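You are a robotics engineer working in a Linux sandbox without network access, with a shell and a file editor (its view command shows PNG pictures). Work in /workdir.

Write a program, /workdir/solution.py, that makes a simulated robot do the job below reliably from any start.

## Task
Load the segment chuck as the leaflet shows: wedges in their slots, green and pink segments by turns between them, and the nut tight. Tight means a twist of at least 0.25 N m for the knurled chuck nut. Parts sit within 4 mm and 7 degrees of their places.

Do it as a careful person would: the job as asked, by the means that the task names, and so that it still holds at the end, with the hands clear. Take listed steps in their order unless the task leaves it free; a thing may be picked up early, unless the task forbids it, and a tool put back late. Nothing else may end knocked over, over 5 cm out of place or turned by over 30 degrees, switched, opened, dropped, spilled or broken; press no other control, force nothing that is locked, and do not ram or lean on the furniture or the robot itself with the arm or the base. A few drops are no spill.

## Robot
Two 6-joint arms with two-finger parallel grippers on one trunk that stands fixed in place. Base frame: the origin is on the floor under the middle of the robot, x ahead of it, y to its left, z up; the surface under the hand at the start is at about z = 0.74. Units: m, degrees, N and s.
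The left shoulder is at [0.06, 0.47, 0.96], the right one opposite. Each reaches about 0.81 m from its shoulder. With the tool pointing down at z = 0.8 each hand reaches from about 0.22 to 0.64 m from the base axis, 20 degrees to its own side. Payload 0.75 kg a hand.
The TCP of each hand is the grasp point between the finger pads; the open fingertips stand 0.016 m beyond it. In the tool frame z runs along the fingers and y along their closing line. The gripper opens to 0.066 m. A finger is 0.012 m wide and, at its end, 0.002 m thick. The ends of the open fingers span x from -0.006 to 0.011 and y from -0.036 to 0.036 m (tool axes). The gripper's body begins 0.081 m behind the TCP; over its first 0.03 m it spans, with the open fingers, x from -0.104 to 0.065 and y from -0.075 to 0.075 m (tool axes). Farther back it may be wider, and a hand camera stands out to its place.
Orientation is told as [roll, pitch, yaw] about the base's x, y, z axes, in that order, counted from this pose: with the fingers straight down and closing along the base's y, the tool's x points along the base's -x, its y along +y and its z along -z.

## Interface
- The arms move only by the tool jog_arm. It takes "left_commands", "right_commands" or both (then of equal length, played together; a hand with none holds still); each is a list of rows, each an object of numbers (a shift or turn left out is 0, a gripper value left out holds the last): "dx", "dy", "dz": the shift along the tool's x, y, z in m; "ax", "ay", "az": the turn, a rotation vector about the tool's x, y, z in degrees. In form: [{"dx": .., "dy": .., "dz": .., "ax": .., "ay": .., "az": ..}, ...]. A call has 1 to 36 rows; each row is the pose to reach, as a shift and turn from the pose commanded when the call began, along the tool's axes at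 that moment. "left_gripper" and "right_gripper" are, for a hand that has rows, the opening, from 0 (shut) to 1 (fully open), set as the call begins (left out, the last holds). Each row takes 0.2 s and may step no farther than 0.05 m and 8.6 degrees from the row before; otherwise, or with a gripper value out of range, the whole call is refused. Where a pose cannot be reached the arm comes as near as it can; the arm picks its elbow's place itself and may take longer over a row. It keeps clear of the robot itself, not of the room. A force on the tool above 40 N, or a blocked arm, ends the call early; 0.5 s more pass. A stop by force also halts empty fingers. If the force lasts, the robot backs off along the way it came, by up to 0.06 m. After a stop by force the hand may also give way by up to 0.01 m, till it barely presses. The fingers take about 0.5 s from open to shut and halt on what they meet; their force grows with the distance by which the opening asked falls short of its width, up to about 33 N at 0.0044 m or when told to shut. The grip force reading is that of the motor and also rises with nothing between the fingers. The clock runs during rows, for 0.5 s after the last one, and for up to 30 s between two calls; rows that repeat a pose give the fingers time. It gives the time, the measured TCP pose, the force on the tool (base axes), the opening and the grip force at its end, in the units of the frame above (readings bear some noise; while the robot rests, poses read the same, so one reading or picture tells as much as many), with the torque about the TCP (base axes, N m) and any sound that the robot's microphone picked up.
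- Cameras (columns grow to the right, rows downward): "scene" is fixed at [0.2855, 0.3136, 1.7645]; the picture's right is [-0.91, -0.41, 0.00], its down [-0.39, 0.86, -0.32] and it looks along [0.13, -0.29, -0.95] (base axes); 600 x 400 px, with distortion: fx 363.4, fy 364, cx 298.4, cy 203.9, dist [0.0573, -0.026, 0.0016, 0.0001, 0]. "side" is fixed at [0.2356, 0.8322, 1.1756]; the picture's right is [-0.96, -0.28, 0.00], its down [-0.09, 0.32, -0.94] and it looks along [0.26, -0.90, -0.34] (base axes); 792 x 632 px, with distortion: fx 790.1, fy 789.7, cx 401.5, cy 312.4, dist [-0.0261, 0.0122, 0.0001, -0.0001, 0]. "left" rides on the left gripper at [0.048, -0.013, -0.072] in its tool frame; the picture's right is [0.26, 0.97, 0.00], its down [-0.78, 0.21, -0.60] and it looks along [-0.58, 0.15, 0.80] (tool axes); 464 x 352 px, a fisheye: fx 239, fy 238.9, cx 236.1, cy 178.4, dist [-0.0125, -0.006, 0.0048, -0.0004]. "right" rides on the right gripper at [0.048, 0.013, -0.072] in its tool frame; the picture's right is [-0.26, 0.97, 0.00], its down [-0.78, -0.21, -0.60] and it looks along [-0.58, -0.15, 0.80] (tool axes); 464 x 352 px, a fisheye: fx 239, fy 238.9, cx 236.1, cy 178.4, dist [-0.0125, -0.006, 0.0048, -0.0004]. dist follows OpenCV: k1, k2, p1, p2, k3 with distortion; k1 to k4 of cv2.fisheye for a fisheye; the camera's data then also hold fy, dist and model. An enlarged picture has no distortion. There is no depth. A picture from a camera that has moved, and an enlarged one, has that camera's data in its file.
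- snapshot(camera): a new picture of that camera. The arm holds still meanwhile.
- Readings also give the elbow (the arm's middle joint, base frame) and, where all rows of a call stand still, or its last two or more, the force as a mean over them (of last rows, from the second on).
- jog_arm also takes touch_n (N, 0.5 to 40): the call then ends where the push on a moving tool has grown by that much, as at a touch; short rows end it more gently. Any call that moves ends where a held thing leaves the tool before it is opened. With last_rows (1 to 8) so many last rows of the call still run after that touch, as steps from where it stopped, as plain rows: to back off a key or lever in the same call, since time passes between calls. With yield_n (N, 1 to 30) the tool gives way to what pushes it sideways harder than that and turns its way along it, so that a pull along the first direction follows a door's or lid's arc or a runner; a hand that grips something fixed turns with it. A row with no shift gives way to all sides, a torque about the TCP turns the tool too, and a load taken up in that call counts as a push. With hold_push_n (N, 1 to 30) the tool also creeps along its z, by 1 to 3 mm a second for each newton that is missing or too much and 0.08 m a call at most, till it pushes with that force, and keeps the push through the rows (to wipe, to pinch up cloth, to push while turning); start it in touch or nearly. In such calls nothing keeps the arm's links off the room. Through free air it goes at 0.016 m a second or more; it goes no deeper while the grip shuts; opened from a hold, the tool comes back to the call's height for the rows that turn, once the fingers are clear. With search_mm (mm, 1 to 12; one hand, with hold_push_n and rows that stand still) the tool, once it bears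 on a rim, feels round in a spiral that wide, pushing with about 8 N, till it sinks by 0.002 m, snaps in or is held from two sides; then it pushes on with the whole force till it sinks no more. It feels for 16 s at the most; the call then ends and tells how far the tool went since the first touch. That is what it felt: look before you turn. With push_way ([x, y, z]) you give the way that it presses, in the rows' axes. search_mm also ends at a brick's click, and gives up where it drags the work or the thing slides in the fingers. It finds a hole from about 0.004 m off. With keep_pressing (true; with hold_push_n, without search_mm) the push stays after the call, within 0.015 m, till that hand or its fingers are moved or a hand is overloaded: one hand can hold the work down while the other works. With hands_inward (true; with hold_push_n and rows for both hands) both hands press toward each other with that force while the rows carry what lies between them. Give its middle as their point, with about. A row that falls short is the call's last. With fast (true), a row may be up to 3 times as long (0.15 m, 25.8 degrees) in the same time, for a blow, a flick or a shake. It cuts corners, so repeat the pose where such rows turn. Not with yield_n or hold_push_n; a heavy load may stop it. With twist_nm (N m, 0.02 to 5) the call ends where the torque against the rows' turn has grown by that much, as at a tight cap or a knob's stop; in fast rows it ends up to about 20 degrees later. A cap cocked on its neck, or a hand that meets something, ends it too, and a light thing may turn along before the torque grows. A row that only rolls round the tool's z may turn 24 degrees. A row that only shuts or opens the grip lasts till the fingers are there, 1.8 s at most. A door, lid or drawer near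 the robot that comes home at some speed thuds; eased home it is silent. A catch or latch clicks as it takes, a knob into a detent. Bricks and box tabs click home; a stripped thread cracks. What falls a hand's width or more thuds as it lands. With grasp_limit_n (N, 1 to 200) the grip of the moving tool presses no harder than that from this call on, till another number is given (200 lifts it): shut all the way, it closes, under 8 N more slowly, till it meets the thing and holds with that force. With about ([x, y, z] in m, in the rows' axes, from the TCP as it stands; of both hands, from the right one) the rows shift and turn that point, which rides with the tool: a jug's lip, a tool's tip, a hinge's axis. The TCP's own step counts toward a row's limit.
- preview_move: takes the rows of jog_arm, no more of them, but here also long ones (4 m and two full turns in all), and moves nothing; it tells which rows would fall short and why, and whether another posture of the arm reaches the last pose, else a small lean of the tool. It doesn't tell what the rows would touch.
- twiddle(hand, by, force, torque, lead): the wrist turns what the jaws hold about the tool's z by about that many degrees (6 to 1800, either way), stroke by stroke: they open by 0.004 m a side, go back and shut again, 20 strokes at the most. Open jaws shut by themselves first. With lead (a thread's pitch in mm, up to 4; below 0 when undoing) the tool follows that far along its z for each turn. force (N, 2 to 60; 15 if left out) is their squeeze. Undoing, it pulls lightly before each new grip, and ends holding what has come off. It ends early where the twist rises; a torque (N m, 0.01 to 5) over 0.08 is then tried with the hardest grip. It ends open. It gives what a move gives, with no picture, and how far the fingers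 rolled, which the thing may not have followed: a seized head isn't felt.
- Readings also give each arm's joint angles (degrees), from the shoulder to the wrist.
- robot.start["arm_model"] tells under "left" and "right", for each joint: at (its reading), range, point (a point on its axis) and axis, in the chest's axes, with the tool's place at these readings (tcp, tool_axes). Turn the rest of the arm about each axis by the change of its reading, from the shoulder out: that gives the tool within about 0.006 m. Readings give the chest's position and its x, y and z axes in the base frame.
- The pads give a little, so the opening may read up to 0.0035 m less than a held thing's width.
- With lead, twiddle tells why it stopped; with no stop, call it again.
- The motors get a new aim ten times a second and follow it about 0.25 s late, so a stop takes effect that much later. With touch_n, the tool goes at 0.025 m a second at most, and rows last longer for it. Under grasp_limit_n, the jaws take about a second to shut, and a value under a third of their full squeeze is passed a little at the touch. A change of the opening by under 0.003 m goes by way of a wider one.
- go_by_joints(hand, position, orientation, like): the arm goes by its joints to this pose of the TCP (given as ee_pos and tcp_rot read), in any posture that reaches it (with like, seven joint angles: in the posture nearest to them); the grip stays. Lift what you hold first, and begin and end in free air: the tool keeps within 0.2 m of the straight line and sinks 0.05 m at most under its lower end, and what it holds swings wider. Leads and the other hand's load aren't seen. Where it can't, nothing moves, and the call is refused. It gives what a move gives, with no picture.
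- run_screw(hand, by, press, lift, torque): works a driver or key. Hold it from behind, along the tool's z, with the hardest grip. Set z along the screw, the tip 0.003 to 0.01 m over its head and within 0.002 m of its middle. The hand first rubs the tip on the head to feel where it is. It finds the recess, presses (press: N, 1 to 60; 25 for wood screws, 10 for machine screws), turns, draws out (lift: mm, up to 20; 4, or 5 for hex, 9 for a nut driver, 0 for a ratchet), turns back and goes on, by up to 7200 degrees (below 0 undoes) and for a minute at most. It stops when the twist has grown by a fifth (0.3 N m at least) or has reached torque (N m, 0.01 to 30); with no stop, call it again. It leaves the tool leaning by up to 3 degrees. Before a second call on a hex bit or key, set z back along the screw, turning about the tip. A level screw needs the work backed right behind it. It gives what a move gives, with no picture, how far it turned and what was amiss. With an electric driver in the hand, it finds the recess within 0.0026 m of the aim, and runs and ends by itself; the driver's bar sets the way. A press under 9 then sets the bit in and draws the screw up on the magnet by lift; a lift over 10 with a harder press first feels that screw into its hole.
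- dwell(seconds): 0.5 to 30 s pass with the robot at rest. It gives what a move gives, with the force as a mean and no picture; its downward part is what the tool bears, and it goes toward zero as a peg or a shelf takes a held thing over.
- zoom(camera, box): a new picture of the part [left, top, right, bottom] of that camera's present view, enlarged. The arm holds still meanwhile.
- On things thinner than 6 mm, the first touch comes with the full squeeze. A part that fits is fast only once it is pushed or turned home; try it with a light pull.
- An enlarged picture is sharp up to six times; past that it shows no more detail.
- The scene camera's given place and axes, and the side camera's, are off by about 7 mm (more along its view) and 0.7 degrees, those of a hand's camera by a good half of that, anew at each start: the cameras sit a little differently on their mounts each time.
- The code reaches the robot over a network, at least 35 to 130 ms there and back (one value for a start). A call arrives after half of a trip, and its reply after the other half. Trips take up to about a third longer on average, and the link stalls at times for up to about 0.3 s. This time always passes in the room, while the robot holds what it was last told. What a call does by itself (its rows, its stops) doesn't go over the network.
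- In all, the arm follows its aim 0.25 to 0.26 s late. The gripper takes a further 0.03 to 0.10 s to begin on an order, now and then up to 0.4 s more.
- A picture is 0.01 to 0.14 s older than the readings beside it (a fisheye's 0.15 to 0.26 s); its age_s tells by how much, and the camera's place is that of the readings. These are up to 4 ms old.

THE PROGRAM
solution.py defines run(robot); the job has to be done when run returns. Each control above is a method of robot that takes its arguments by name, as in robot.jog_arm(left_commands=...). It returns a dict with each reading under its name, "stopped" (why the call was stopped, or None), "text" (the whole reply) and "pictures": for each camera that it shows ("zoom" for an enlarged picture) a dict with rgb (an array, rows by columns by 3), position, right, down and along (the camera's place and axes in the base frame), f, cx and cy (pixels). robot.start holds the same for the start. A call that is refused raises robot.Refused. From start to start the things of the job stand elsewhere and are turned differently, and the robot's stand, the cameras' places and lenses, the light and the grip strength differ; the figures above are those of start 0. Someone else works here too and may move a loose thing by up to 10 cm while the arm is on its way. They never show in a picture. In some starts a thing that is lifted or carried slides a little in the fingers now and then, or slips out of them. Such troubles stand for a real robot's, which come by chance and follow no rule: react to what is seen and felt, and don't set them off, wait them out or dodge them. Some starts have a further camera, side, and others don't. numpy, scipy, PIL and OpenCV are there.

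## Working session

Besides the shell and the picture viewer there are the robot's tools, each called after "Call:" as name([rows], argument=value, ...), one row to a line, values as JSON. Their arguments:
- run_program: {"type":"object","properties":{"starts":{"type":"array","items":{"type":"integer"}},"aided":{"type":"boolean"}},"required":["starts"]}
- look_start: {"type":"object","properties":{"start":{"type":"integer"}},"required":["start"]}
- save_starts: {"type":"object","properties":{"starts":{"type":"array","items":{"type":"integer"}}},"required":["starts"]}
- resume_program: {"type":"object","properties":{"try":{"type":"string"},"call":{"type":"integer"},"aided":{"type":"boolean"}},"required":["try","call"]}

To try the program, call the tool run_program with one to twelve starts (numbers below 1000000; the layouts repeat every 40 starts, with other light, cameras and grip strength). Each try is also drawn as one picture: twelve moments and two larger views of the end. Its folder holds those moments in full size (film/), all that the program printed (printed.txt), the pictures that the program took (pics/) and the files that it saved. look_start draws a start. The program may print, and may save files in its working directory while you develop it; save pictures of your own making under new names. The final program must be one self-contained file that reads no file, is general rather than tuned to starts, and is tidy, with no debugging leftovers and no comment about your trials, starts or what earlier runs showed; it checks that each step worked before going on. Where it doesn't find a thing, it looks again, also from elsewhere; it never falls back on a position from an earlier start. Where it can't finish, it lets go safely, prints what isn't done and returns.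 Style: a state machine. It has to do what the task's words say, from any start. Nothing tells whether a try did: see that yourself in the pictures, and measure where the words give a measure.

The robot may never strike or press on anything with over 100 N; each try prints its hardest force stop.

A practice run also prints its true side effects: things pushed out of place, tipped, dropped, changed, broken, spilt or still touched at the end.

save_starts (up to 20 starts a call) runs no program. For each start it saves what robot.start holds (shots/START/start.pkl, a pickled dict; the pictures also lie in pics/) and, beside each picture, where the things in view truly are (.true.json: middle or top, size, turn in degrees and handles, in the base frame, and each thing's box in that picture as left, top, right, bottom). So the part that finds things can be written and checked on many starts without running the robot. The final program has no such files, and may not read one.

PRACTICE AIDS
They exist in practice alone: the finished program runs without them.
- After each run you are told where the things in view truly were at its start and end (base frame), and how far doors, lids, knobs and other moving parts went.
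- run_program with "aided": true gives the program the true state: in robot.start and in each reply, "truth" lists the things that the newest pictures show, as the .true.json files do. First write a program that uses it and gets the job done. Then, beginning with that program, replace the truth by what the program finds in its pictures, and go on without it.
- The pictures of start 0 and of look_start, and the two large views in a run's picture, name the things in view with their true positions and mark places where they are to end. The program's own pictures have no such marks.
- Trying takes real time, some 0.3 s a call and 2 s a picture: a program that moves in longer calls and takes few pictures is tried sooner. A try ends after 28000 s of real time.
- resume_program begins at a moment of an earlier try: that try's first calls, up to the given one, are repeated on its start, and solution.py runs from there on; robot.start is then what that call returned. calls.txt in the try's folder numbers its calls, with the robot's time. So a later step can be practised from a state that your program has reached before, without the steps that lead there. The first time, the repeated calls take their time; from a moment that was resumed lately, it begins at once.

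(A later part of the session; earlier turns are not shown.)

```bash
cd /workdir; cat src/k_job.py
```

```text
# ---------------------------------------------------------------- the job

DRAG_PULL, DRAG_LIFT = 9.0, 7.0
STROKE, ROLL = 165 * DEG, 24 * DEG      # the wrist's way to either side, and its turn in a row
PITCH = 1.75 * MM
NUT_GRIP, NUT_OPENING = 0.014, 0.057    # the TCP's height over the nut's foot, and the gap that clears it
SNUG, TIGHT, ENOUGH, AMPLE = 0.15, 0.25, 0.33, 0.42   # twists on the nut, N m
MOST_TRIES = 18
STANCES = [((-32, 32), 0.11), ((-65, 10), 0.05), ((65, -10), 0.05)]   # two turns of the hand, and how far back it stands
SWEEP = [np.array([x, y, TABLE_Z]) for y in (0.45, 0.15, -0.15, -0.45) for x in (0.36, 0.60)]
RETRY_OFFSETS = np.array([(0, 0, 0), (0, 0, 0), (0.5, 0.8, 0), (0.5, -0.8, 0), (-0.8, 0, 0)]) * MM


def facing(arm, point):
    """The tool's axes with the fingers down and the camera looking toward a point."""
    way = point - arm.chain.shoulder
    return rot(UP * np.arctan2(way[1], way[0])) * (-1, 1, -1)


def at_height(T, height):
    return shifted(T, UP * (TABLE_Z + height - T[2, 3]))


class Job:
    """The state machine: each state does one step, checks it and gives the next state."""

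    def __init__(self, robot):
        self.robot = robot
        self.arms = [Arm(robot, side) for side in ("left", "right")]
        self.bench = Bench()
        self.lost = True          # whether the chuck is still to be found
        self.doubts = set()       # places whose parts want a closer look
        self.viewpoints = []
        self.calibrated = False
        self.inspected = False
        self.pick = None
        self.spot = None
        self.drags = 0
        self.progress = 0         # the most parts that have been in place
        self.tries = 0            # picks and troubles since then
        self.strokes = 0
        self.idle_twists = []
        self.snug = False
        self.twist = 0.0          # the most that the nut has been tightened with, once it was down
        self.finished = False

    def run(self, state):
        while state and self.tries < MOST_TRIES + 6:
            try:
                state = state()
            except (Trouble, self.robot.Refused, ValueError, cv2.error) as trouble:
                print(f"Trouble: {trouble}.")
                self.tries += 1
                state = self.recover
        self.report()

    def report(self):
        placed = Counter(part.kind for place, part in self.bench.seated.items() if place not in self.doubts)
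        undone = [f"{count} {kind} not in place" for kind, count in (Counter(ORDER) - placed).items()]
        if not self.finished or self.twist < TIGHT:
            undone.append("nut not tight")
        print("Not done: " + ", ".join(undone) if undone else f"Done: the nut is tight at {self.twist:.2f} N m.")

    # -- steps that the states share

    def park(self, arm):
        if not arm.parked:
            spot = arm.chain.shoulder + (0.17, np.sign(arm.chain.shoulder[1]) * 0.17, 0.03)
            arm.move(*route(arm, self.bench, pose(spot, facing(arm, spot))), stride=FAST)
            arm.parked = True

    def travel(self, arm, goal, gap=None):
        """Goes to over the goal; the fingers are set only once they are clear of everything."""
        for other in self.arms:
            if other is not arm:
                self.park(other)
        way = route(arm, self.bench, goal)
        if gap is not None and len(way) > 1:
            arm.move(way.pop(0), stride=FAST)
        arm.move(*way, stride=FAST, gap=gap)

    def expect(self, arm, body):
        if not look(arm, self.bench, body):
            raise Trouble(f"the {body.kind} does not show as it should")

    def overlook(self, arm, point, turn, back, height):
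        """Brings the open hand to where its camera looks down at a point."""
        R = rot(UP * turn) @ facing(arm, point)
        goal = at_height(pose(point + R[:, 0] * back, R), height)
        while arm.solve(goal)[1] < 0.04:
            goal = shifted(goal, facing(arm, goal[:3, 3])[:, 0] * 0.01)
        self.travel(arm, goal, OPEN)

    def let_go(self, arm, gap, rise):
        arm.grip(gap)
        arm.load = None
        arm.move(shifted(arm.tool, UP * rise))

    # -- states

    def survey(self):
        """Takes stock with the scene camera, and notes where a hand's camera should look for what it misses."""
        bench = self.bench
        for arm in self.arms:
            self.park(arm)
        view = top_view(self.robot)
        sight = Sight(view, view.told)
        bench.edge, bench.leaflet, bench.loose = sight.near_edge(), sight.find_leaflet(), []
        sight.cover(bench.leaflet, 10)
        self.lost = not sight.find_chuck(bench)
        self.doubts = set() if self.lost else sight.doubts(bench)
        hints = [bench.seated[place].middle for place in self.doubts] + find_parts([sight], bench)
        self.viewpoints = [(point, *stance) for stance in STANCES for point in hints[:3]]
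        self.viewpoints += [(point, *STANCES[0]) for point in [body.middle for body in bench.bodies()[:1]] + SWEEP]
        return self.search

    def search(self):
        """Looks from two sides with a hand's camera at the next viewpoint, as long as anything is amiss."""
        bench = self.bench
        if not self.lost and not self.calibrated:
            return self.calibrate
        if not self.viewpoints or not (self.lost or self.doubts or bench.missing()) or self.tries > MOST_TRIES:
            return self.plan
        point, turns, back = self.viewpoints.pop(0)
        arm = min(self.arms, key=lambda arm: norm(point - arm.chain.shoulder))
        sights = []
        for turn in turns:
            self.overlook(arm, point, turn * DEG, back, 0.17)
            view = arm.picture()
            look(arm, bench, view=view)
            sights.append(Sight(view, arm.camera))
        if self.lost:
            sights[0].cover(bench.leaflet, 10)
            self.lost = not sights[0].find_chuck(bench)
            return self.search
        near = {place for place in self.doubts if norm((bench.seated[place].middle - point)[:2]) < 0.05}
        if ("plate", 0) not in bench.seated:
            for place in near & (sights[0].doubts(bench) | sights[1].doubts(bench)):
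                del bench.seated[place]
        self.doubts -= near
        self.viewpoints[:0] = [(hint, *STANCES[1]) for hint in find_parts(sights, bench)[:1]
                               if turns is STANCES[0][0] and norm(hint - point) < 0.25]
        return self.search

    def calibrate(self):
        """Lets each hand look at the chuck, which shows how far its readings are off."""
        for arm in self.arms:
            for turn, height in ((25 * DEG, 0.19), (-25 * DEG, 0.15)):
                self.overlook(arm, self.bench.chuck.middle, turn, 0.11, height)
                self.expect(arm, self.bench.chuck)
        self.calibrated = True
        return self.search

    def plan(self):
        bench = self.bench
        kind = bench.next_kind()
        self.tries = 0 if len(bench.seated) > self.progress else self.tries + 1
        self.progress = max(self.progress, len(bench.seated))
        if self.finished or self.tries > MOST_TRIES:
            return self.rest
        if self.lost:
            raise Trouble("the chuck is not found")
        if kind is None:
            return self.reach_nut
        bench.lane = []
        self.pick = cheapest(stray_pick(bench, self.arms, part) for part in bench.loose if not bench.stands_free(part))
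        if not self.pick and kind == "plate" and not self.inspected:
            self.inspected = True
            return self.survey
        if not self.pick and not bench.seated and self.drags < 3:
            self.pick = self.plan_lane()
        self.pick = self.pick or plan_pick(bench, self.arms, kind) or clearing_pick(bench, self.arms, kind)
        if not self.pick:
            raise Trouble(f"no {kind} is found within reach")
        return self.take

    def plan_lane(self):
        """The pick that slides the empty chuck within both arms' reach, or clears its way, if there is need."""
        bench = self.bench
        self.spot, pick, in_way = plan_drag(bench, self.arms)
        if in_way:
            way = self.spot - bench.chuck.T[:3, 3]
            bench.lane = [bench.chuck.at(shifted(bench.chuck.T, way * k / 4)) for k in range(1, 5)]
            pick = relay_pick(bench, self.arms, in_way[0])
        if not pick:
            bench.lane = []
        return pick

    def take(self):
        bench, (_, arm, part, hold, width, _) = self.bench, self.pick
        top = TABLE_Z + RIM_TOP if part is bench.chuck else apply(part.T, part.shape.corners)[:, 2].max()
        over = UP * (top + 0.012 - apply(part.T @ hold, hand_points(width))[:, 2].min())
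        self.travel(arm, shifted(part.T @ hold, over + UP * 0.02), opening(width))
        self.expect(arm, part)
        for _ in range(3):
            arm.move(shifted(part.T @ hold, over), stride=FAST)
            self.expect(arm, part)
            if arm.miss(arm.within_reach(shifted(part.T @ hold, over)), PAD) < 4 * MM:
                break
        goal = part.T @ hold
        arm.settle(arm.within_reach(shifted(goal, over)), min(2.5 * MM, (opening(width) - width) / 3), PAD)
        if arm.sink(goal) < 0.007:
            arm.settle(goal, 1.3 * MM, PAD)
        if arm.miss(goal, PAD) > 3.5 * MM:
            bench.mishaps.append(goal)
            raise Trouble(f"the fingers did not get round the {part.kind}")
        arm.grip(0)
        if not max(width - 0.017, 0.003) < arm.gap < width + 0.008:
            raise Trouble(f"the fingers did not close on the {part.kind}")
        if part is bench.chuck:
            return self.drag
        bench.loose.remove(part)
        arm.carry(part.at(part.T @ hold @ inverse(squared(part.kind, hold))), apply(hold, PAD))
        arm.move(shifted(arm.tool, UP * 0.022))
        if arm.gap < 0.006:
            raise Trouble(f"the {part.kind} slipped out of the fingers")
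        return self.seat if self.pick.place else self.set_down

    def drag(self):
        """Pulls the chuck along its lane, easing its weight; the motors lead by what the pull bends the arm."""
        arm, bench = self.pick.arm, self.bench
        self.drags += 1
        start = arm.tool
        way = self.spot - bench.chuck.T[:3, 3]
        lead = arm.chain.jacobian(arm.q)[:3].T @ ((unit(way) * DRAG_PULL + UP * DRAG_LIFT) @ start[:3, :3]) / STIFFNESS
        for _ in range(int(norm(way) / 0.02) + 4):
            done = (arm.tool - start)[:3, 3] @ unit(way)
            if done > norm(way) - 0.006 or abs(lead[0]) > 6.5 * DEG:
                break
            try:
                arm.follow(arm.path([shifted(start, unit(way) * min(done + 0.022, norm(way)))], SLOW), lead=lead)
            except Trouble:
                break
            lead = arm.command - arm.q - arm.sag - arm.play * arm.way
        bench.chuck.T = shifted(bench.chuck.T, (arm.tool - start)[:3, 3] * (1, 1, 0))
        arm.relax()
        self.let_go(arm, 0.026, 0.03)
        return self.survey

    def seat(self):
        bench, arm, name = self.bench, self.pick.arm, self.pick.place
        place = PLACES[name]

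        def aim(height, aside=0.0):
            return at_height(goal @ pose(offset + X * aside), height) @ inverse(arm.load.T)

        def best_pose():
            cost, poses = seating_costs(bench, arm, name, inverse(arm.load.T)[None], np.array([self.pick.width]))
            return poses[0] if np.isfinite(cost[0]) else None

        def foot():
            return (arm.tool @ arm.load.T)[2, 3] - TABLE_Z

        for attempt, offset in enumerate(RETRY_OFFSETS):
            goal = best_pose()
            if goal is None:
                break
            if attempt == 0:
                self.travel(arm, aim(place.hover + 0.012, place.aside))
            else:
                arm.move(shifted(arm.tool, UP * (place.hover + 0.004 - foot())))
            for _ in range(4):
                self.expect(arm, bench.chuck)
                if arm.miss(arm.within_reach(aim(place.hover, place.aside)), arm.load.T[:3, 3]) < 3 * MM:
                    break
                arm.move(aim(place.hover, place.aside))
            if name[0] not in ROUND:
                goal = bench.place_pose(name)
            arm.move(*[aim(place.gate + 0.0035, place.aside)] * (place.aside != 0), aim(place.gate))
            self.expect(arm, bench.chuck)
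            for _ in range(3):
                if arm.miss(aim(min(foot(), place.gate + MM)), arm.load.T[:3, 3]) > 0.7 * MM:
                    lower = min(foot() - 0.7 * MM, place.gate)
                    arm.move(aim(lower if lower > place.ledges[0] + MM else place.gate))
            if name[0] == "nut":
                arm.sink(aim(STUD_TOP - 0.007))
                return self.start_nut
            if all(arm.sink(aim(ledge - 0.0055), 0.003) < 0.0035 for ledge in place.ledges) and self.press_home(arm, goal):
                part = bench.seated[name] = arm.load.at(goal)
                self.let_go(arm, arm.gap + 0.009, 0.035)
                if not (look(arm, bench, part) and bench.place_of(part)):
                    del bench.seated[name]
                    raise Trouble(f"the {part.kind} does not show in its place")
                return self.plan
        arm.move(shifted(arm.tool, UP * (place.hover + 0.004 - foot())))
        return self.set_down

    def press_home(self, arm, goal):
        """Lowers the held part straight down until it stands; tells whether it has got to the goal's height."""
        for _ in range(3):
            left = (arm.tool @ arm.load.T - goal)[2, 3]
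            arm.follow(arm.path([shifted(arm.tool, -UP * (max(left, 0) + 0.004))], SLOW))
            left = (arm.tool @ arm.load.T - goal)[2, 3]
            if arm.bears or -1.5 * MM < left < MM:
                break
            arm.hang_free()
        return left < 0.0045

    def set_down(self):
        bench, arm = self.bench, self.pick.arm
        goal = Staging(bench, self.arms, arm.load.at(arm.tool @ arm.load.T)).best(arm, inverse(arm.load.T), arm.gap)[1]
        goal = self.pick.part.T if goal is None else goal
        self.travel(arm, shifted(goal, UP * 0.03) @ inverse(arm.load.T))
        look(arm, bench)
        arm.move(shifted(goal, UP * 0.012) @ inverse(arm.load.T))
        look(arm, bench)
        arm.settle(shifted(goal, UP * 0.010) @ inverse(arm.load.T), 2 * MM)
        if arm.sink(shifted(goal, -UP * 0.004) @ inverse(arm.load.T)) < 0.002:
            arm.sink(shifted(arm.tool, -UP * 0.006))
        part = arm.load.at(goal)
        bench.loose.append(part)
        self.let_go(arm, arm.gap + 0.016, 0.04)
        self.expect(arm, part)
        return self.plan

    def start_nut(self):
        """Turns the nut on to its thread, and tries it with a light pull."""
        arm, bench = self.pick.arm, self.bench
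        before = arm.q[5]
        if arm.roll(STROKE - before, ROLL / 2, 2 * SNUG):
            arm.roll(before - arm.q[5], ROLL / 2)
        low = arm.tool
        arm.follow(arm.path([shifted(low, UP * 0.008)], SLOW))
        if (arm.tool - low)[2, 3] > 0.0045 and arm.force[2] > -10:
            arm.move(shifted(arm.tool, UP * 0.012))
            raise Trouble("the nut did not take the thread")
        arm.relax()
        bench.seated["nut", 0] = arm.load.at(at_height(bench.chuck.T, (low @ arm.load.T)[2, 3] - TABLE_Z - MM))
        arm.load = None
        return self.grip_nut

    def reach_nut(self):
        nut = self.bench.seated["nut", 0]
        poses = [pose(nut.T[:3, 3] + UP * 0.05, facing(arm, nut.middle)) for arm in self.arms]
        arm, goal = min(zip(self.arms, poses), key=lambda pair: pair[0].strain(pair[1]))
        self.pick = Pick(0, arm, nut, None, None, ("nut", 0))
        self.travel(arm, goal, NUT_OPENING)
        arm.move(goal)
        self.expect(arm, nut)
        return self.grip_nut

    def grip_nut(self):
        arm, nut = self.pick.arm, self.bench.seated["nut", 0]
        arm.grip(NUT_OPENING)
        arm.roll(-STROKE - arm.q[5], ROLL)
        self.expect(arm, nut)
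        goal = pose(nut.T[:3, 3] + UP * NUT_GRIP, rot(np.cross(arm.tool[:3, 2], -UP)) @ arm.tool[:3, :3])
        arm.settle(goal, 1.5 * MM, tries=3)
        if arm.miss(goal) > 3.5 * MM:
            raise Trouble("the fingers did not get round the nut")
        arm.grip(0)
        if not 0.035 < arm.gap < 0.046:
            raise Trouble("the fingers did not close on the nut")
        return self.tighten if self.snug else self.turn_nut

    def turn_nut(self):
        """One stroke of the wrist, which ends early where the nut comes down on the collar."""
        arm, nut = self.pick.arm, self.bench.seated["nut", 0]
        before = arm.q[5]
        self.snug = arm.roll(STROKE - before, ROLL, SNUG)
        nut.T = shifted(nut.T, -UP * PITCH * (arm.q[5] - before) / (2 * np.pi))
        self.strokes += 1
        if self.strokes > 16:
            return self.finish
        if not self.snug:
            self.idle_twists.append(arm.twist)
        return self.grip_nut

    def tighten(self):
        """Turns in small steps until the twist is ample or the fingers slip."""
        arm = self.pick.arm
        idle = np.clip(np.median(self.idle_twists or [0.12]), 0.05, 0.2)
        twists, peaks = [0.0], [0.0]
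        while peaks[-1] < AMPLE and len(peaks) < 40 and (len(peaks) < 8 or peaks[-1] > peaks[-6] + 0.02):
            arm.roll(4 * DEG, 3 * DEG)
            twists.append(arm.twist - idle)
            peaks.append(max(peaks[-1], np.mean(twists[-2:])))
        arm.relax()
        self.twist = max(self.twist, peaks[-1])
        self.snug = peaks[-1] > SNUG
        self.strokes += 1
        return self.finish if self.twist > ENOUGH or self.strokes > 16 else self.grip_nut

    def finish(self):
        arm, nut = self.pick.arm, self.bench.seated["nut", 0]
        self.let_go(arm, NUT_OPENING, 0.04)
        self.expect(arm, nut)
        if nut.T[2, 3] > TABLE_Z + COLLAR_TOP + 0.004:
            self.twist = 0.0
        self.finished = True
        return self.survey

    def rest(self):
        for arm in self.arms:
            self.park(arm)
        return None

    def recover(self):
        """Puts down what a hand still holds, frees the hands and takes stock anew."""
        bench = self.bench
        for arm in self.arms:
            arm.read(self.robot.dwell(seconds=0.5))
            if arm.load and arm.gap > 0.006:
                bench.mishaps.append(arm.tool)
                part = arm.load.at(arm.tool @ arm.load.T)
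                if not bench.place_of(part) and self.tries < MOST_TRIES + 3:
                    arm.move(shifted(arm.tool, UP * 0.03))
                    return self.set_down
                bench.add(part)
            if not arm.parked:
                self.let_go(arm, max(arm.gap + 0.009 * arm.shut, 0.02), 0.03)
        return self.survey


def run(robot):
    job = Job(robot)
    job.run(job.survey)
```

```bash
cd /workdir; cat src/a_geom.py src/b_shapes.py src/d_kin.py
```

```text
import itertools
from collections import Counter, namedtuple
from functools import cached_property, lru_cache

import cv2
import numpy as np
from scipy.optimize import linear_sum_assignment
from scipy.spatial.transform import Rotation

MM = 1e-3
DEG = np.pi / 180
X, Y, UP = np.eye(3)
TABLE_Z = 0.74


# ---------------------------------------------------------------- poses

def rot(vector):
    return cv2.Rodrigues(np.asarray(vector, float))[0]


def rot_vector(R):
    return Rotation.from_matrix(R).as_rotvec()


def pose(p=(0, 0, 0), R=None):
    T = np.eye(4)
    T[:3, 3] = p
    if R is not None:
        T[:3, :3] = R
    return T


def flat_pose(x, y, yaw=0.0, z=TABLE_Z):
    return pose((x, y, z), rot(UP * yaw))


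def inverse(T):
    return np.linalg.inv(T)


def apply(T, points):
    return np.asarray(points) @ T[:3, :3].T + T[:3, 3]


def shifted(T, shift):
    T = T.copy()
    T[..., :3, 3] += shift
    return T


def nudged(T, step):
    """T after a shift and a turn (six numbers) along its own axes."""
    return T @ pose(step[:3], rot(step[3:]))


def difference(A, B):
    """The step along A's axes that leads from A to B."""
    D = inverse(A) @ B
    return np.r_[D[:3, 3], rot_vector(D[:3, :3])]


def blend(A, B, share):
    return nudged(A, difference(A, B) * share)


def yaw_of(T):
    return np.arctan2(T[1, 0], T[0, 0])


def norm(v):
    return np.linalg.norm(v, axis=-1)


def unit(v):
    return v / np.maximum(norm(v), 1e-12)[..., None]


def wrap(angle, period=2 * np.pi):
    return (angle + period / 2) % period - period / 2


def heading(angle):
    return np.stack([np.cos(angle), np.sin(angle), 0 * angle], -1)


# ---------------------------------------------------------------- shapes

class Shape:
    """A thing's visible edges and the convex solids that it is made of, in its own frame."""

    def __init__(self, spacing):
        self.spacing = spacing
        self.edges = np.zeros((0, 14))   # point, direction, two face normals, chamfer, rounded
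        self.cylinders = []              # radius, bottom, top
        self.solids = []                 # face normals, face offsets, corners
        self.basin = None                # inner radius, height of a rim round a hollow

    def add_edge(self, a, b, face_a, face_b, chamfer=0.0, rounded=False):
        count = max(1, round(norm(b - a) / self.spacing))
        points = a + np.outer((np.arange(count) + 0.5) / count, b - a)
        rest = np.r_[unit(b - a), face_a, face_b, chamfer, rounded]
        self.edges = np.r_[self.edges, np.c_[points, np.tile(rest, (count, 1))]]

    def add_circle(self, radius, z, flat, side, chamfer=0.0):
        """flat is +1 for a top edge, 0 for a foot; side is +1 for an outer wall, -1 for a bore."""
        count = max(20, round(2 * np.pi * radius / self.spacing))
        angles = np.arange(count) * 2 * np.pi / count
        out = heading(angles)
        face = np.tile(UP * flat, (count, 1)) if flat else out * side
        self.edges = np.r_[self.edges, np.c_[out * radius + UP * z, heading(angles + np.pi / 2), face,
                                             out * side, np.full(count, chamfer), np.zeros(count)]]

    def add_solid(self, low, high):
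        """The solid between two level polygons that run anticlockwise; gives its side normals."""
        sides = unit(np.cross(np.roll(low, -1, 0) - low, high - low))
        normals = np.r_[sides, [UP, -UP]]
        offsets = np.r_[(sides * low).sum(1), high[0, 2], -low[0, 2]]
        self.solids.append((normals, offsets, np.r_[low, high]))
        return sides

    def add_prism(self, outline, bottom, top, chamfer=0.0, sides=None, floor=False):
        low, high = (np.c_[outline, np.full(len(outline), z)] for z in (bottom, top))
        normals = self.add_solid(low, high)
        for i in range(len(low)) if sides is None else sides:
            j = (i + 1) % len(low)
            self.add_edge(high[i], high[j], UP, normals[i], chamfer)
            self.add_edge(low[i], low[j], normals[i] if floor else -UP, normals[i], 0 if floor else chamfer)
            if not floor:
                rounded = normals[i - 1] @ normals[i] > 0.9
                self.add_edge(low[i], high[i], normals[i - 1], normals[i], 0 if rounded else chamfer, rounded)

    def add_cylinder(self, radius, bottom, top, chamfer, solid=True):
        self.add_circle(radius, top, 1, 1, chamfer)
        self.add_circle(radius, bottom, 0, 1)
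        self.cylinders.append((radius, bottom, top - chamfer))
        if solid:
            ring = heading(np.arange(20) * np.pi / 10) * radius
            self.add_solid(ring + UP * bottom, ring + UP * top)

    @cached_property
    def rim(self):
        ring = heading(np.arange(36) * 10 * DEG) * CHUCK_RADIUS
        return [np.r_[ring, ring + UP * RIM_TOP]] if self.basin else []

    @cached_property
    def corners(self):
        return np.concatenate([solid[2] for solid in self.solids] + self.rim)

    @cached_property
    def middle(self):
        return (self.corners.min(0) + self.corners.max(0)) / 2

    @cached_property
    def radius(self):
        return norm(self.corners - self.middle).max()

    def facing_edges(self, eye):
        """Points, directions and, on the outline, outward normals of the edges that face the eye."""
        E = self.edges
        points, along, a, b, chamfer = E[:, :3], E[:, 3:6], E[:, 6:9], E[:, 9:12], E[:, 12:13]
        sight = unit(eye - points)
        sees_a, sees_b = (a * sight).sum(1) > 0, (b * sight).sum(1) > 0
        outline = sees_a ^ sees_b
        across = np.cross(along, sight)
        thinned = norm(across) > 0.5 * (0.618 * np.arange(len(E)) % 1)   # an edge seen end-on counts for little
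        keep = np.where(E[:, 13] > 0, outline, sees_a | sees_b) & thinned
        out = unit(across)
        out *= np.sign((out * (a + b)).sum(1))[:, None]
        share = np.where(outline, (out * (a - b)).sum(1) > 0, 0.5)[:, None]
        points = points - chamfer * (share * b + (1 - share) * a)
        found = [np.c_[points, along, out * (outline | ((a * b).sum(1) > 0.999))[:, None]][keep]]
        for radius, bottom, top in self.cylinders:
            if norm(eye[:2]) > radius:
                for sign in (-1, 1):
                    side = heading(np.arctan2(eye[1], eye[0]) + sign * np.arccos(radius / norm(eye[:2])))
                    zs = np.arange(bottom + self.spacing / 2, top, self.spacing)
                    found.append(np.c_[side * radius + np.outer(zs, UP), np.tile(np.r_[UP, side], (len(zs), 1))])
        found = np.concatenate(found)
        return found[:, :3], found[:, 3:6], found[:, 6:]

    def hides(self, points, eye, margin):
        """Which points the shape, grown by the margin, hides from the eye."""
        sight = unit(eye - points)
        reach = norm(eye - points)
        start = points + sight * 1.5 * MM
        hidden = np.zeros(len(points), bool)
        for normals, offsets, _ in self.solids:
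            slope = sight @ normals.T
            t = (offsets + margin - start @ normals.T) / np.where(abs(slope) < 1e-9, 1e-9, slope)
            hidden |= np.where(slope < 0, t, 0).max(1) < np.minimum(np.where(slope >= 0, t, 9).min(1), reach)
        if self.basin:
            inner, top = self.basin
            rise = np.maximum(sight[:, 2], 1e-6)
            at_top = norm((start + sight * ((top - start[:, 2]) / rise)[:, None])[:, :2])
            inside = norm(points[:, :2]) < inner + MM
            beyond = norm(points[:, :2]) > CHUCK_RADIUS + MM
            hidden |= (points[:, 2] < top - 3 * MM) & np.where(inside, at_top > inner + MM,
                                                               beyond & (at_top < CHUCK_RADIUS))
        return hidden

    def distance(self, points):
        """A lower bound of each point's distance from the shape; below zero inside it."""
        gaps = [(points @ normals.T - offsets).max(1) for normals, offsets, _ in self.solids]
        if self.basin:
            inner, top = self.basin
            radius = norm(points[:, :2])
            gaps.append(np.max([inner - radius, radius - CHUCK_RADIUS, points[:, 2] - top], 0))
            gaps.append(np.maximum(radius - CHUCK_RADIUS, points[:, 2] - FLOOR))
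        return np.min(gaps, 0)


FINGERTIP = 0.016
CHUCK_RADIUS = 0.100
FLOOR, STAR_TOP, RIM_TOP, STUD_TOP = 0.0163, 0.0283, 0.038, 0.094
HEIGHT = {"chuck": STUD_TOP, "wedge": 0.030, "green": 0.085, "pink": 0.085,
          "plate": 0.026, "collar": 0.009, "nut": 0.019}


def chuck_shape():
    shape = Shape(3.5 * MM)
    shape.add_cylinder(CHUCK_RADIUS, MM, RIM_TOP, 2 * MM, solid=False)
    shape.add_circle(0.092, RIM_TOP, 1, -1, 1.6 * MM)
    shape.add_circle(0.092, FLOOR, 0, -1)
    shape.basin = (0.092, RIM_TOP)
    hub = []
    for k in range(6):
        this, following = (rot(UP * n * np.pi / 3)[:2, :2] for n in (k, k + 1))
        land = [this @ (0.0377, 0.0077), this @ (0.0668, 0.0115),
                following @ (0.0668, -0.0115), following @ (0.0377, -0.0077)]
        shape.add_prism(land, FLOOR, STAR_TOP, sides=range(3), floor=True)
        hub += [this @ (0.0377, -0.0077), land[0]]
    shape.add_prism(hub, FLOOR, STAR_TOP, sides=range(0, 12, 2), floor=True)
    shape.add_cylinder(0.0059, STAR_TOP, STUD_TOP, MM)
    return shape


def wedge_shape():
    shape = Shape(2.5 * MM)
    shape.add_prism([(-0.0255, -0.0065), (0.0255, -0.0133), (0.0255, 0.0133), (-0.0255, 0.0065)],
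                    0, HEIGHT["wedge"], 0.4 * MM)
    return shape


def segment_shape():
    shape = Shape(3 * MM)
    angles = np.linspace(-1, 1, 9) * np.arcsin(0.032 / 0.088)
    arc = heading(angles)[:, :2] * 0.088 + (0.0131 - 0.088, 0)
    shape.add_prism([(-0.0131, -0.0237), *arc, (-0.0131, 0.0237)], 0, HEIGHT["green"], 0.5 * MM)
    return shape


def ring_shape(steps, bore, spacing):
    shape = Shape(spacing)
    for radius, bottom, top in steps:
        shape.add_cylinder(radius, bottom, top, 0.8 * MM)
    shape.add_circle(bore, steps[-1][2], 1, -1, 0.8 * MM)
    return shape


def leaflet_shape():
    """A leaning board and its foot, from the middle of their front edge."""
    shape = Shape(1.0)
    plan = np.array([(0, -0.21, 0), (1, -0.21, 0), (1, 0.21, 0), (0, 0.21, 0)])
    board, foot = plan * (0.006, 1, 1), plan * (0.23, 1, 1)
    shape.add_solid(board, board + (0.149, 0, 0.257))
    shape.add_solid(foot, foot + UP * 0.012)
    return shape


def finger_outline(side, rise):
    """A finger's section so far behind its tip; side is the sign of its y, and y = 0 is the pad."""
    near, far = 0.0079 + 0.211 * rise, -0.0022 - 0.33 * rise
    low, high = sorted((side * (0.0003 + 0.09 * rise), side * (0.0019 + 0.407 * rise)))
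    return np.array([(x, y, FINGERTIP - rise) for x, y in ((far, low), (near, low), (near, high), (far, high))])


def finger_shape(side):
    shape = Shape(1.5 * MM)
    tip, middle = finger_outline(side, 0.0), finger_outline(side, 0.04)
    normals = shape.add_solid(finger_outline(side, 0.055), tip)
    for i in range(4):
        shape.add_edge(tip[i], tip[(i + 1) % 4], UP, normals[i], rounded=True)
        shape.add_edge(tip[i], middle[i], normals[i - 1], normals[i], rounded=True)
    root = finger_outline(side, 0.06) + np.outer((-1, 1, 1, -1), (0.007, 0, 0)) + UP * 0.014
    shape.add_solid(root - UP * 0.05, root)
    return shape


SHAPES = {
    "chuck": chuck_shape(), "wedge": wedge_shape(), "green": segment_shape(), "pink": segment_shape(),
    "plate": ring_shape([(0.056, 0.0004, 0.008), (0.019, 0.008, 0.026)], 0.0063, 3 * MM),
    "collar": ring_shape([(0.015, 0.0004, 0.009)], 0.0064, 1.5 * MM),
    "nut": ring_shape([(0.0212, 0.006, 0.019)], 0.0061, 2 * MM),
    "leaflet": leaflet_shape(),
}
FINGERS = {side: finger_shape(side) for side in (-1, 1)}


class Body:
    """A shape at a pose."""

    def __init__(self, kind, T, shape=None):
        self.kind = kind
        self.T = T
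        self.shape = shape or SHAPES[kind]

    @property
    def middle(self):
        return apply(self.T, self.shape.middle)

    def at(self, T):
        return Body(self.kind, T, self.shape)

    def distance(self, points):
        return self.shape.distance(apply(inverse(self.T), points))


def finger_bodies(tool, gap):
    return [Body("finger", tool @ pose((0, side * gap / 2, 0)), FINGERS[side]) for side in (-1, 1)]


# ---------------------------------------------------------------- kinematics

class Chain:
    """An arm's six joints. Angles are in radians, signed so that both arms share one formula."""

    def __init__(self, model, chest):
        self.signs = np.where([1, 0, 0, 1, 0, 1], np.sign(model["axis"][0][2]), 1)
        points = np.array(model["point"]) + chest
        self.shoulder = points[1]
        upper = points[3] - points[1]
        self.upper = norm(upper)
        forward = np.cross(model["axis"][1], UP)
        self.bend = np.arctan2(upper @ forward, upper[2]) - model["at"][1] * DEG
        self.fore = norm(points[5] - points[3])
        self.hand = norm(np.array(model["tcp"]) + chest - points[5])
        self.limits = np.sort(np.delete(model["range"], 2, 0) * self.signs[:, None], 1) * DEG

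    def forward(self, q, with_axes=False):
        y = np.array([0.0, 1.0, 0.0])
        base = rot(UP * q[0])
        elbow = self.shoulder + base @ rot(y * (q[1] + self.bend)) @ UP * self.upper
        fore = base @ rot(y * (q[1] + q[2]))
        wrist = elbow + fore[:, 2] * self.fore
        rolled = fore @ rot(UP * q[3])
        R = rolled @ rot(y * q[4]) @ rot(UP * q[5])
        T = pose(wrist + R[:, 2] * self.hand, R)
        if not with_axes:
            return T
        axes = np.array([UP, base[:, 1], base[:, 1], fore[:, 2], rolled[:, 1], R[:, 2]])
        return T, axes, np.array([self.shoulder, self.shoulder, elbow, wrist, wrist, wrist])

    def jacobian(self, q):
        """The tool's step (see nudged) for each joint's turn."""
        T, axes, points = self.forward(q, True)
        return np.r_[T[:3, :3].T @ np.cross(axes, T[:3, 3] - points).T, T[:3, :3].T @ axes.T]

    def solve(self, T):
        """Joint angles for tool poses (..., 4, 4), elbow up, and the stretch that is left at the elbow (m)."""
        arm = T[..., :3, 3] - self.hand * T[..., :3, 2] - self.shoulder
        q0 = np.arctan2(arm[..., 1], arm[..., 0])
        length = norm(arm)
        slack = self.upper + self.fore - length
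        length = np.minimum(length, self.upper + self.fore - 1e-5)
        slope = np.arctan2(norm(arm[..., :2]), arm[..., 2])
        square = self.upper ** 2 - self.fore ** 2
        upper = slope - np.arccos(np.clip((length ** 2 + square) / (2 * length * self.upper), -1, 1))
        fore = slope + np.arccos(np.clip((length ** 2 - square) / (2 * length * self.fore), -1, 1))
        out = heading(q0)
        c, s = np.cos(fore)[..., None], np.sin(fore)[..., None]
        W = np.stack([c * out - s * UP, heading(q0 + np.pi / 2), s * out + c * UP], -2) @ T[..., :3, :3]
        q = np.stack([q0, upper - self.bend, fore - upper + self.bend, np.arctan2(W[..., 1, 2], W[..., 0, 2]),
                      np.arccos(np.clip(W[..., 2, 2], -1, 1)), np.arctan2(W[..., 2, 1], -W[..., 2, 0])], -1)
        return q, slack
```

```bash
cd /workdir; cat src/e_arm.py src/f_bench.py
```

```text
# ---------------------------------------------------------------- arms

class Trouble(Exception):
    """A step did not go as it should."""


OPEN = 0.066
PLAY = np.array([0.19, 0.64, 0.30, 0.05, 0.05, 0.18]) * DEG   # half the lead that friction takes up
PLAY_PER_REACH = np.array([0, 0.53, 0, 0, 0, 0]) * DEG         # for each metre beyond the first half
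PLAY_PER_WEIGHT = np.array([0.03, 0.09, 0, 0, 0, 0]) * DEG     # for each newton that is carried
WEIGHT = {"wedge": 2.2, "green": 2.6, "pink": 2.6, "plate": 2.1, "collar": 0.1, "nut": 1.5}
TOUCH = 3.8                                                    # an empty hand that reads more, upward, bears on something
MOST_SAG = 2.5 * DEG
JOINT_MARGINS = (3, 2.5, 3, 3, 3, 5)                           # degrees that a plan keeps from each joint's ends
LEAST_TURN = np.array([0.04, 0.05, 0.05, 0, 0, 0.1]) * DEG     # a joint with less to do is left at rest
SCATTER = 0.12 * DEG                                           # of where a joint comes to rest
STIFFNESS = np.array([80.0, 260.0, 220.0, 75.0, 140.0, 30.0])  # N m a radian
STEADY_ERRORS = np.r_[np.full(6, 2.2 * DEG), 12 * MM, 12 * MM, 2 * MM]
POSTURE_ERRORS = np.r_[np.full(3, 1.6 * MM), np.full(3, 0.5 * DEG)]
SLOW, FAST = 0.018, 0.04                                       # the longest steps of a row
EASE_IN, EASE_OUT = (0.2, 0.5, 0.8), (0.06, 0.12, 0.25, 0.45, 0.7)
STAND = (0.205, 0.85)                                          # x and z below which the robot's stand is in the way
HAND_CORNERS = np.array([(x, side * y, z) for side in (-1, 1) for x, y, z in
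                         ((0, 35, 16), (25, 79, -75), (-25, 79, -75), (71, 30, -66), (-115, 28, -98))]) * MM
ROW_KEYS = ("dx", "dy", "dz", "ax", "ay", "az")


def eased(length):
    """Shares of a way, one a row, that would take so many rows at full speed."""
    for count in itertools.count(1):
        speeds = np.minimum(np.r_[EASE_IN, np.ones(count)][:count], np.r_[EASE_OUT, np.ones(count)][count - 1::-1])
        if speeds.sum() >= length:
            return np.cumsum(speeds) / speeds.sum()


class Arm:
    """One arm: it learns from its camera how far its readings are off, and leads each joint by its friction."""

    def __init__(self, robot, side):
        self.robot, self.side = robot, side
        self.chain = Chain(robot.start["arm_model"][side], robot.start["chest position"])
        self.errors = np.zeros(15)       # joint offsets, shift of the base, step of the tool in this posture
        self.doubt = np.diag(np.r_[STEADY_ERRORS, POSTURE_ERRORS] ** 2)
        self.load = None                 # the held body, in the tool frame
        self.hold = None                 # its pose as it was gripped, or after it last slid
        self.glimpse = None              # its pose as the last picture alone showed it
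        self.q = None
        self.read(robot.start)
        self.command = self.q
        self.sag = np.zeros(6)           # the command's lead at which friction bears nothing
        self.sag_doubt = np.full(6, DEG ** 2)
        self.way = np.zeros(6)           # how each joint was last driven
        self.parked = False
        self.shut = False
        self.mount, self.mount_support = None, -1.0
        self.fit_mount(View(robot.start["pictures"][side]))

    def read(self, reply):
        R = Rotation.from_euler("xyz", reply[self.side + "_tcp_rot"], degrees=True).as_matrix() * (-1, 1, -1)
        q = self.chain.solve(pose(reply[self.side + "_ee_pos"], R))[0]
        if self.q is not None:
            keep = np.r_[np.ones(9), np.full(6, np.exp(-norm(q - self.q) / (50 * DEG)))]
            self.errors *= keep
            self.doubt *= np.outer(keep, keep)
            self.doubt[9:, 9:] += np.diag(POSTURE_ERRORS ** 2) * (1 - keep[-1] ** 2)
        self.q, self.gap, self.force = q, reply[self.side + "_finger_gap"], np.array(reply[self.side + "_force"])
        self.twist = -R[:, 2] @ reply[self.side + "_moment"]

    def carry(self, body, contact):
        """Takes a body as held; the fingers have brought its contact point midway between them."""
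        T = inverse(self.tool) @ body.T
        self.load = body.at(shifted(T, -Y * apply(T, contact)[1]))
        self.hold, self.glimpse = self.load.T, None

    @property
    def weight(self):
        return WEIGHT[self.load.kind] if self.load else 0.0

    @property
    def play(self):
        reach = norm((self.tool[:3, 3] - self.chain.shoulder)[:2])
        return PLAY + PLAY_PER_REACH * (reach - 0.5) + PLAY_PER_WEIGHT * self.weight

    @property
    def bears(self):
        return self.force[2] > TOUCH - self.weight

    def true_pose(self, q):
        return shifted(nudged(self.chain.forward(q + self.errors[:6]), self.errors[9:]), self.errors[6:9])

    @property
    def tool(self):
        return self.true_pose(self.q)

    @property
    def camera(self):
        return self.tool @ self.mount

    def solve(self, tools):
        """Joint readings at which the tool truly has these poses, and the stretch that is left."""
        q, slack = self.chain.solve(shifted(tools, -self.errors[6:9]) @ inverse(nudged(pose(), self.errors[9:])))
        return q - self.errors[:6], slack

    def strain(self, tools):
        """How near these poses are to the arm's limits or its stand: small is easy, infinite is beyond them."""
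        q, slack = self.solve(tools)
        room = np.minimum(q - self.chain.limits[:, 0], self.chain.limits[:, 1] - q) / DEG
        room = np.minimum((room - JOINT_MARGINS).min(-1), q[..., 4] / DEG - 12)
        corners = tools[..., (0, 2), :3] @ HAND_CORNERS.T + (tools[..., (0, 2), 3] - STAND)[..., None]
        room = np.minimum(room, corners.max(-2).min(-1) / (2 * MM))
        return np.where((room > 0) & (slack > 4 * MM), 6 * np.exp(-abs(room) / 4) + 0.05 / abs(slack), np.inf)

    # -- what the camera teaches

    def camera_slopes(self):
        R, p = self.mount[:3, :3], self.mount[:3, 3]
        to_camera = np.block([[R.T, R.T @ np.cross(np.eye(3), p).T], [np.zeros((3, 3)), R.T]])
        return to_camera @ np.c_[self.chain.jacobian(self.q + self.errors[:6]),
                                 np.r_[self.tool[:3, :3].T, np.zeros((3, 3))], np.eye(6)]

    def camera_spread(self):
        slopes = self.camera_slopes()
        return np.linalg.cholesky(slopes @ self.doubt @ slopes.T)

    def learn(self, fit):
        slopes = self.camera_slopes()
        before = slopes @ self.doubt @ slopes.T
        gain = self.doubt @ slopes.T @ np.linalg.inv(before)
        self.doubt -= gain @ (before - fit.covariance) @ gain.T
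        self.doubt[9:, 9:] += np.diag((0.4 * POSTURE_ERRORS) ** 2)
        for _ in range(2):
            self.errors += gain @ difference(self.camera, fit.camera)

    def fit_mount(self, view):
        fit = find_mount(view, inverse(self.chain.forward(self.q)) @ view.told, self.gap)
        if fit.support.min() > self.mount_support:
            self.mount, self.mount_support = fit.camera, fit.support.min()

    def picture(self):
        view = View(self.robot.snapshot(camera=self.side)["pictures"][self.side])
        if self.mount_support < 0.85 and not self.load:
            self.fit_mount(view)
        view.riders = finger_bodies(inverse(self.mount), self.gap)
        return view

    # -- moving

    def send(self, commands, gap=None):
        """Runs the motors through these joint angles; a gap is set as they start."""
        fingers = {} if gap is None else {self.side + "_gripper": float(np.clip(gap / OPEN, 0, 1))}
        self.shut = self.shut if gap is None else gap == 0
        while len(commands):
            start = self.chain.forward(self.command)
            steps = [np.zeros(6)]
            while len(commands) and len(steps) <= 36 and norm(steps[-1][3:]) < 140 * DEG:
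                jump = difference(start, self.chain.forward(commands[0])) - steps[-1]
                share = 1 / max(1, np.ceil(norm(jump[:3]) / 0.049), np.ceil(norm(jump[3:]) / (8.4 * DEG)))
                self.command = self.command + (commands[0] - self.command) * share
                steps.append(difference(start, self.chain.forward(self.command)).round(9))
                commands = commands[1:] if share == 1 else commands
            rows = [dict(zip(ROW_KEYS, map(float, np.r_[step[:3], step[3:] / DEG]))) for step in steps[1:]]
            reply = self.robot.jog_arm(**{self.side + "_commands": rows}, **fingers)
            self.read(reply)
            fingers = {}
            if reply["stopped"] or "out of reach" in reply["text"]:
                self.forget_command()
            if reply["stopped"]:
                raise Trouble(f"the {self.side} arm {reply['stopped']}")

    def forget_command(self):
        """For when the robot has set the motors' aim by itself."""
        self.command, self.way = self.q + self.sag, np.zeros(6)
        self.sag_doubt[:] = DEG ** 2

    def follow(self, path, gap=None, lead=0):
        """Moves the joints through these readings, each led by its friction in the way that it turns."""
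        commands, last, play = [], self.q, self.play
        self.way = np.zeros(6)
        for q in path:
            turns = abs(q - last) > LEAST_TURN
            self.way = np.where(turns, np.sign(q - last), self.way)
            last = np.where(turns, q, last)
            commands.append(np.clip(q + self.sag + play * self.way + lead, *self.chain.limits.T))
        self.sag_doubt += (0.04 * DEG) ** 2 + (0.03 * norm(path[-1] - self.q)) ** 2
        self.parked = False
        self.send(commands, gap)

    def hang_free(self):
        """Learns the sag from where the joints came to rest, with nothing but friction holding them back."""
        lead, play = self.command - self.q, self.play
        gain = abs(self.way) * self.sag_doubt / (self.sag_doubt + SCATTER ** 2)
        self.sag += gain * (lead - play * self.way - self.sag)
        self.sag = np.clip(self.sag, lead - play - 2 * SCATTER, lead + play + 2 * SCATTER)
        self.sag_doubt *= 1 - gain
        astray = np.where(abs(self.sag) > MOST_SAG, self.sag, 0)
        self.command, self.sag = self.command - astray, self.sag - astray

    def relax(self):
        """Takes the push off the tool without moving it."""
        self.send(np.linspace(self.command, self.q + self.sag, 4)[1:])

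    def within_reach(self, T):
        """The pose, drawn toward the shoulder as far as it is too distant."""
        inward = unit((self.chain.shoulder - T[:3, 3]) * (1, 1, 0))
        for _ in range(4):
            T = shifted(T, inward * max(0, 4 * MM - self.solve(T)[1]))
        return T

    def line(self, start, goal, stride):
        """Joint readings along a straight line, easing in and out."""
        a, b = (self.solve(self.within_reach(T))[0] for T in (start, goal))
        samples = [self.true_pose(q) for q in np.linspace(a, b, 7)]
        turn = sum(norm(difference(A, B)[3:]) for A, B in zip(samples, samples[1:]))
        way = goal[:3, 3] - start[:3, 3]
        poses = [pose(start[:3, 3] + way * share, self.true_pose(a + (b - a) * share)[:3, :3])
                 for share in eased(max(norm(way) / stride, turn / (7 * DEG)))]
        return [self.solve(self.within_reach(T))[0] for T in poses]

    def path(self, goals, stride):
        return [q for start, goal in zip([self.tool, *goals], goals) for q in self.line(start, goal, stride)]

    def move(self, *goals, stride=SLOW, gap=None):
        """Goes through free air by way of these poses."""
        self.follow(self.path(goals, stride), gap)
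        self.hang_free()

    def miss(self, goal, point=(0, 0, 0)):
        """How far the tool's point is from its goal; heights count by half and a degree counts as a millimetre."""
        shift = (apply(goal, point) - apply(self.tool, point)) * (1, 1, 0.5)
        return max(norm(shift), norm(difference(self.tool, goal)[3:]) / DEG * MM)

    def settle(self, goal, tolerance, point=(0, 0, 0), tries=2):
        for _ in range(tries):
            if self.miss(goal, point) > tolerance:
                self.move(goal)

    def sink(self, goal, enough=1.5 * MM):
        """Goes down to a pose, unless it comes to bear on something before; gives the height that is left."""
        aim = goal
        for _ in range(3):
            self.follow(self.path([aim], SLOW))
            left = (self.tool - goal)[2, 3]
            if self.bears:
                break
            self.hang_free()
            if left < enough:
                break
            aim = shifted(goal, -UP * left / 2)
        return left

    def grip(self, gap):
        self.send([self.command], gap)
        self.sag_doubt += (0.5 * DEG) ** 2

    def roll(self, angle, step, twist=None):
        """Turns the last joint alone; tells whether the given twist has stopped it."""
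        rows = [{"az": float(angle * share / DEG)} for share in eased(abs(angle) / step)]
        reply = self.robot.jog_arm(**{self.side + "_commands": rows}, **({"twist_nm": twist} if twist else {}))
        self.read(reply)
        self.command = self.command + np.eye(6)[5] * angle
        if reply["stopped"]:
            self.forget_command()
            if "torque grew" not in reply["stopped"]:
                raise Trouble(f"the {self.side} arm {reply['stopped']}")
        return bool(reply["stopped"])


# ---------------------------------------------------------------- the bench and the hand on it

ORDER = ["wedge"] * 6 + ["green"] * 3 + ["pink"] * 3 + ["plate", "collar", "nut"]
ROUND = ("plate", "collar", "nut")
WEDGE_TOP = FLOOR + HEIGHT["wedge"]
HUB_TOP = WEDGE_TOP + HEIGHT["plate"]
COLLAR_TOP = HUB_TOP + HEIGHT["collar"]
LEVELS = {"plate": WEDGE_TOP, "collar": HUB_TOP, "nut": COLLAR_TOP}
SIDES = {"wedge": [(-0.13, 1, 0), (1, 0, 0)], "green": [(-1, 0, 0), (1, 0, 0), (-0.41, 1, 0)]}
SIDES["pink"] = SIDES["green"]          # the faces, besides its foot, that a part may come to lie on

# A place has a pose in the chuck's frame and a way in. The part's foot is first held at the height "hover",
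# then lowered to "gate", both at the radial offset "aside" where it has more room, and only there brought over
# its place. On its way down from there it passes ledges on which it may catch.
Place = namedtuple("Place", "pose aside hover gate ledges")


def round_pose(radius, angle):
    return pose(heading(angle) * radius + UP * FLOOR, rot(UP * angle))


PLACES = {("slot", k): Place(round_pose(0.0643, k * 60 * DEG), -0.004, 0.047, 0.0325, [STAR_TOP]) for k in range(6)}
PLACES.update({("pocket", k): Place(round_pose(0.0784, (k + 0.5) * 60 * DEG), 0.004, 0.056, 0.042,
                                    [RIM_TOP - MM, STAR_TOP]) for k in range(6)})
PLACES.update({(kind, 0): Place(pose(UP * z), 0.0, 0.110, 0.099, [STUD_TOP - MM]) for kind, z in LEVELS.items()})


def turns_with(down, kind):
    """The ways that a part may be turned with this direction of its own pointing down."""
    tilt = Rotation.align_vectors([-UP], [down])[0].as_matrix()
    alike = kind in ROUND and abs(down[2]) > 0.99
    return [rot(UP * yaw) @ tilt for yaw in ([0] if alike else np.arange(0, 360, 12) * DEG)]


def resting(kind, level=0.0):
    """The part's axes, and the height of its middle, for each way that it may lie on a level surface."""
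    shape = SHAPES[kind]
    corners = np.r_[shape.corners, np.zeros((1, 3))]
    return [(R, level + ((shape.middle - corners) @ R[2]).max())
            for down in [-UP, *SIDES.get(kind, [])] for R in turns_with(unit(np.array(down)), kind)]


class Bench:
    """What is known of the table and of the things on it."""

    def __init__(self):
        self.chuck = None
        self.leaflet = None
        self.edge = None      # x of the table's near edge
        self.loose = []
        self.seated = {}
        self.lane = []        # the chuck along the way that it is to be slid
        self.mishaps = []     # tool poses at which something has gone wrong

    def bodies(self, without=None):
        return [body for body in [self.chuck, *self.seated.values(), *self.loose] if body and body is not without]

    def obstacles(self, without=None):
        return self.bodies(without) + [self.leaflet] * bool(self.leaflet)

    def missing(self):
        return Counter(ORDER) - Counter(body.kind for body in self.bodies())

    def stands_free(self, part):
        """Whether a part stands upright on the table."""
        beside = not self.chuck or norm((part.middle - self.chuck.middle)[:2]) > CHUCK_RADIUS + 0.005
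        return beside and part.T[2, 2] > np.cos(8 * DEG) and part.T[2, 3] < TABLE_Z + 0.008

    def add(self, part):
        place = self.chuck and self.place_of(part)
        if place:
            self.seated[place] = part
        else:
            self.loose.append(part)

    def move_chuck(self, T):
        """Puts the chuck, and what it holds, at a pose, unless it is about there."""
        if not self.chuck:
            self.chuck = Body("chuck", T)
        step = difference(self.chuck.T, T)
        if norm(step[:3]) > 2.5 * MM or norm(step[3:]) > 2 * DEG:
            motion = T @ inverse(self.chuck.T)
            for body in [self.chuck, *self.seated.values()]:
                body.T = motion @ body.T

    def place_pose(self, place):
        """The pose of a part in its place; a segment's is midway between the wedges as they lie."""
        T = self.chuck.T @ PLACES[place].pose
        beside = [self.seated.get(("slot", (place[1] + n) % 6)) for n in (0, 1)]
        if place[0] == "pocket" and all(beside):
            offsets = [difference(self.place_pose(("slot", (place[1] + n) % 6)), wedge.T)
                       for n, wedge in enumerate(beside)]
            T = T @ pose((0, np.mean([step[1] + 0.012 * step[5] for step in offsets]), 0))
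        return T

    def place_of(self, part):
        """The place that a part sits in, if any."""
        places = [place for place, body in self.seated.items() if body is part] or self.free_places(part.kind)
        for place in places:
            step = difference(self.chuck.T @ PLACES[place].pose @ pose(part.shape.middle),
                              part.T @ pose(part.shape.middle))
            if part.kind == "nut":
                step[2] -= np.clip(step[2], 0, STUD_TOP - COLLAR_TOP)
            tilt = np.arccos(min(part.T[2, 2], 1)) if part.kind in ROUND else norm(step[3:])
            if norm(step[:3]) < 3.5 * MM and tilt < 5 * DEG:
                return place
        return None

    def next_kind(self):
        missing = list(ORDER)
        for body in self.seated.values():
            missing.remove(body.kind)
        return missing[0] if missing else None

    def free_places(self, kind):
        if kind in ROUND:
            return [(kind, 0)]
        if kind == "wedge":
            return [("slot", k) for k in range(6) if ("slot", k) not in self.seated]
        taken = [(k, body.kind) for (name, k), body in self.seated.items() if name == "pocket"]
        return [("pocket", k) for k in range(6) if ("pocket", k) not in self.seated
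                and all(((k - other) % 2 == 0) == (kind == colour) for other, colour in taken)]

    def shyness(self, tools):
        """A cost for tool poses that are like those at which something has gone wrong."""
        return sum(5 * np.exp(-norm(tools[:, :3, 3] - T[:3, 3]) / 0.02 - norm(tools[:, :3, 2] - T[:3, 2]) / 0.25)
                   for T in self.mishaps)

    def room(self, points, without=None):
        """Each point's distance from the nearest thing or edge of the table."""
        gaps = [body.distance(points) for body in self.obstacles(without) + self.lane]
        return np.min(gaps + [points[:, 0] - self.edge], 0)


def box_points(x, y, z):
    """Points on the lower face and the sides of a box in the tool frame."""
    axes = [np.linspace(a, b, int((b - a) / 0.013) + 2) for a, b in (x, y, z)]
    points = np.array(list(itertools.product(*axes)))
    return points[np.isin(points[:, 0], x) | np.isin(points[:, 1], y) | (points[:, 2] == z[1])]


HAND_BODY = np.concatenate([box_points((-0.025, 0.025), (-0.079, 0.079), (-0.100, -0.075)),
                            box_points((-0.040, 0.024), (-0.033, 0.033), (-0.190, -0.110)),
                            box_points((-0.115, -0.045), (-0.028, 0.028), (-0.120, -0.098)),
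                            box_points((0.040, 0.071), (-0.030, 0.030), (-0.090, -0.066))])


def finger_points(side):
    outlines = [finger_outline(side, rise * MM) for rise in (0, 3, 6, 10, 15, 21, 28, 36, 44, 52, 60)]
    middles = [(outline + np.roll(outline, 1, 0)) / 2 for outline in outlines]
    root = box_points((-0.030, 0.031), (0.004, 0.036), (-0.070, -0.044)) * (1, side, 1)
    return np.concatenate(outlines + middles + [root])


FINGER_POINTS = {side: finger_points(side) for side in (-1, 1)}


def hand_points(gap):
    return np.concatenate([FINGER_POINTS[side] + (0, side * gap / 2, 0) for side in (-1, 1)] + [HAND_BODY])


def clearance(tools, points, obstacles, enough=0.04):
    """For each tool pose, how far these points of the tool stay from the obstacles, and from the table."""
    placed = np.einsum("nij,pj->npi", tools[:, :3, :3], points) + tools[:, None, :3, 3]
    gaps = np.full(placed.shape[:2], enough)
    for body in obstacles:
        near = norm(placed - body.middle) < body.shape.radius + enough
        near &= placed[..., 2] < apply(body.T, body.shape.corners)[:, 2].max() + enough
        if near.any():
            gaps[near] = np.minimum(gaps[near], body.distance(placed[near]))
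    return gaps.min(1), placed[..., 2].min(1) - TABLE_Z
```

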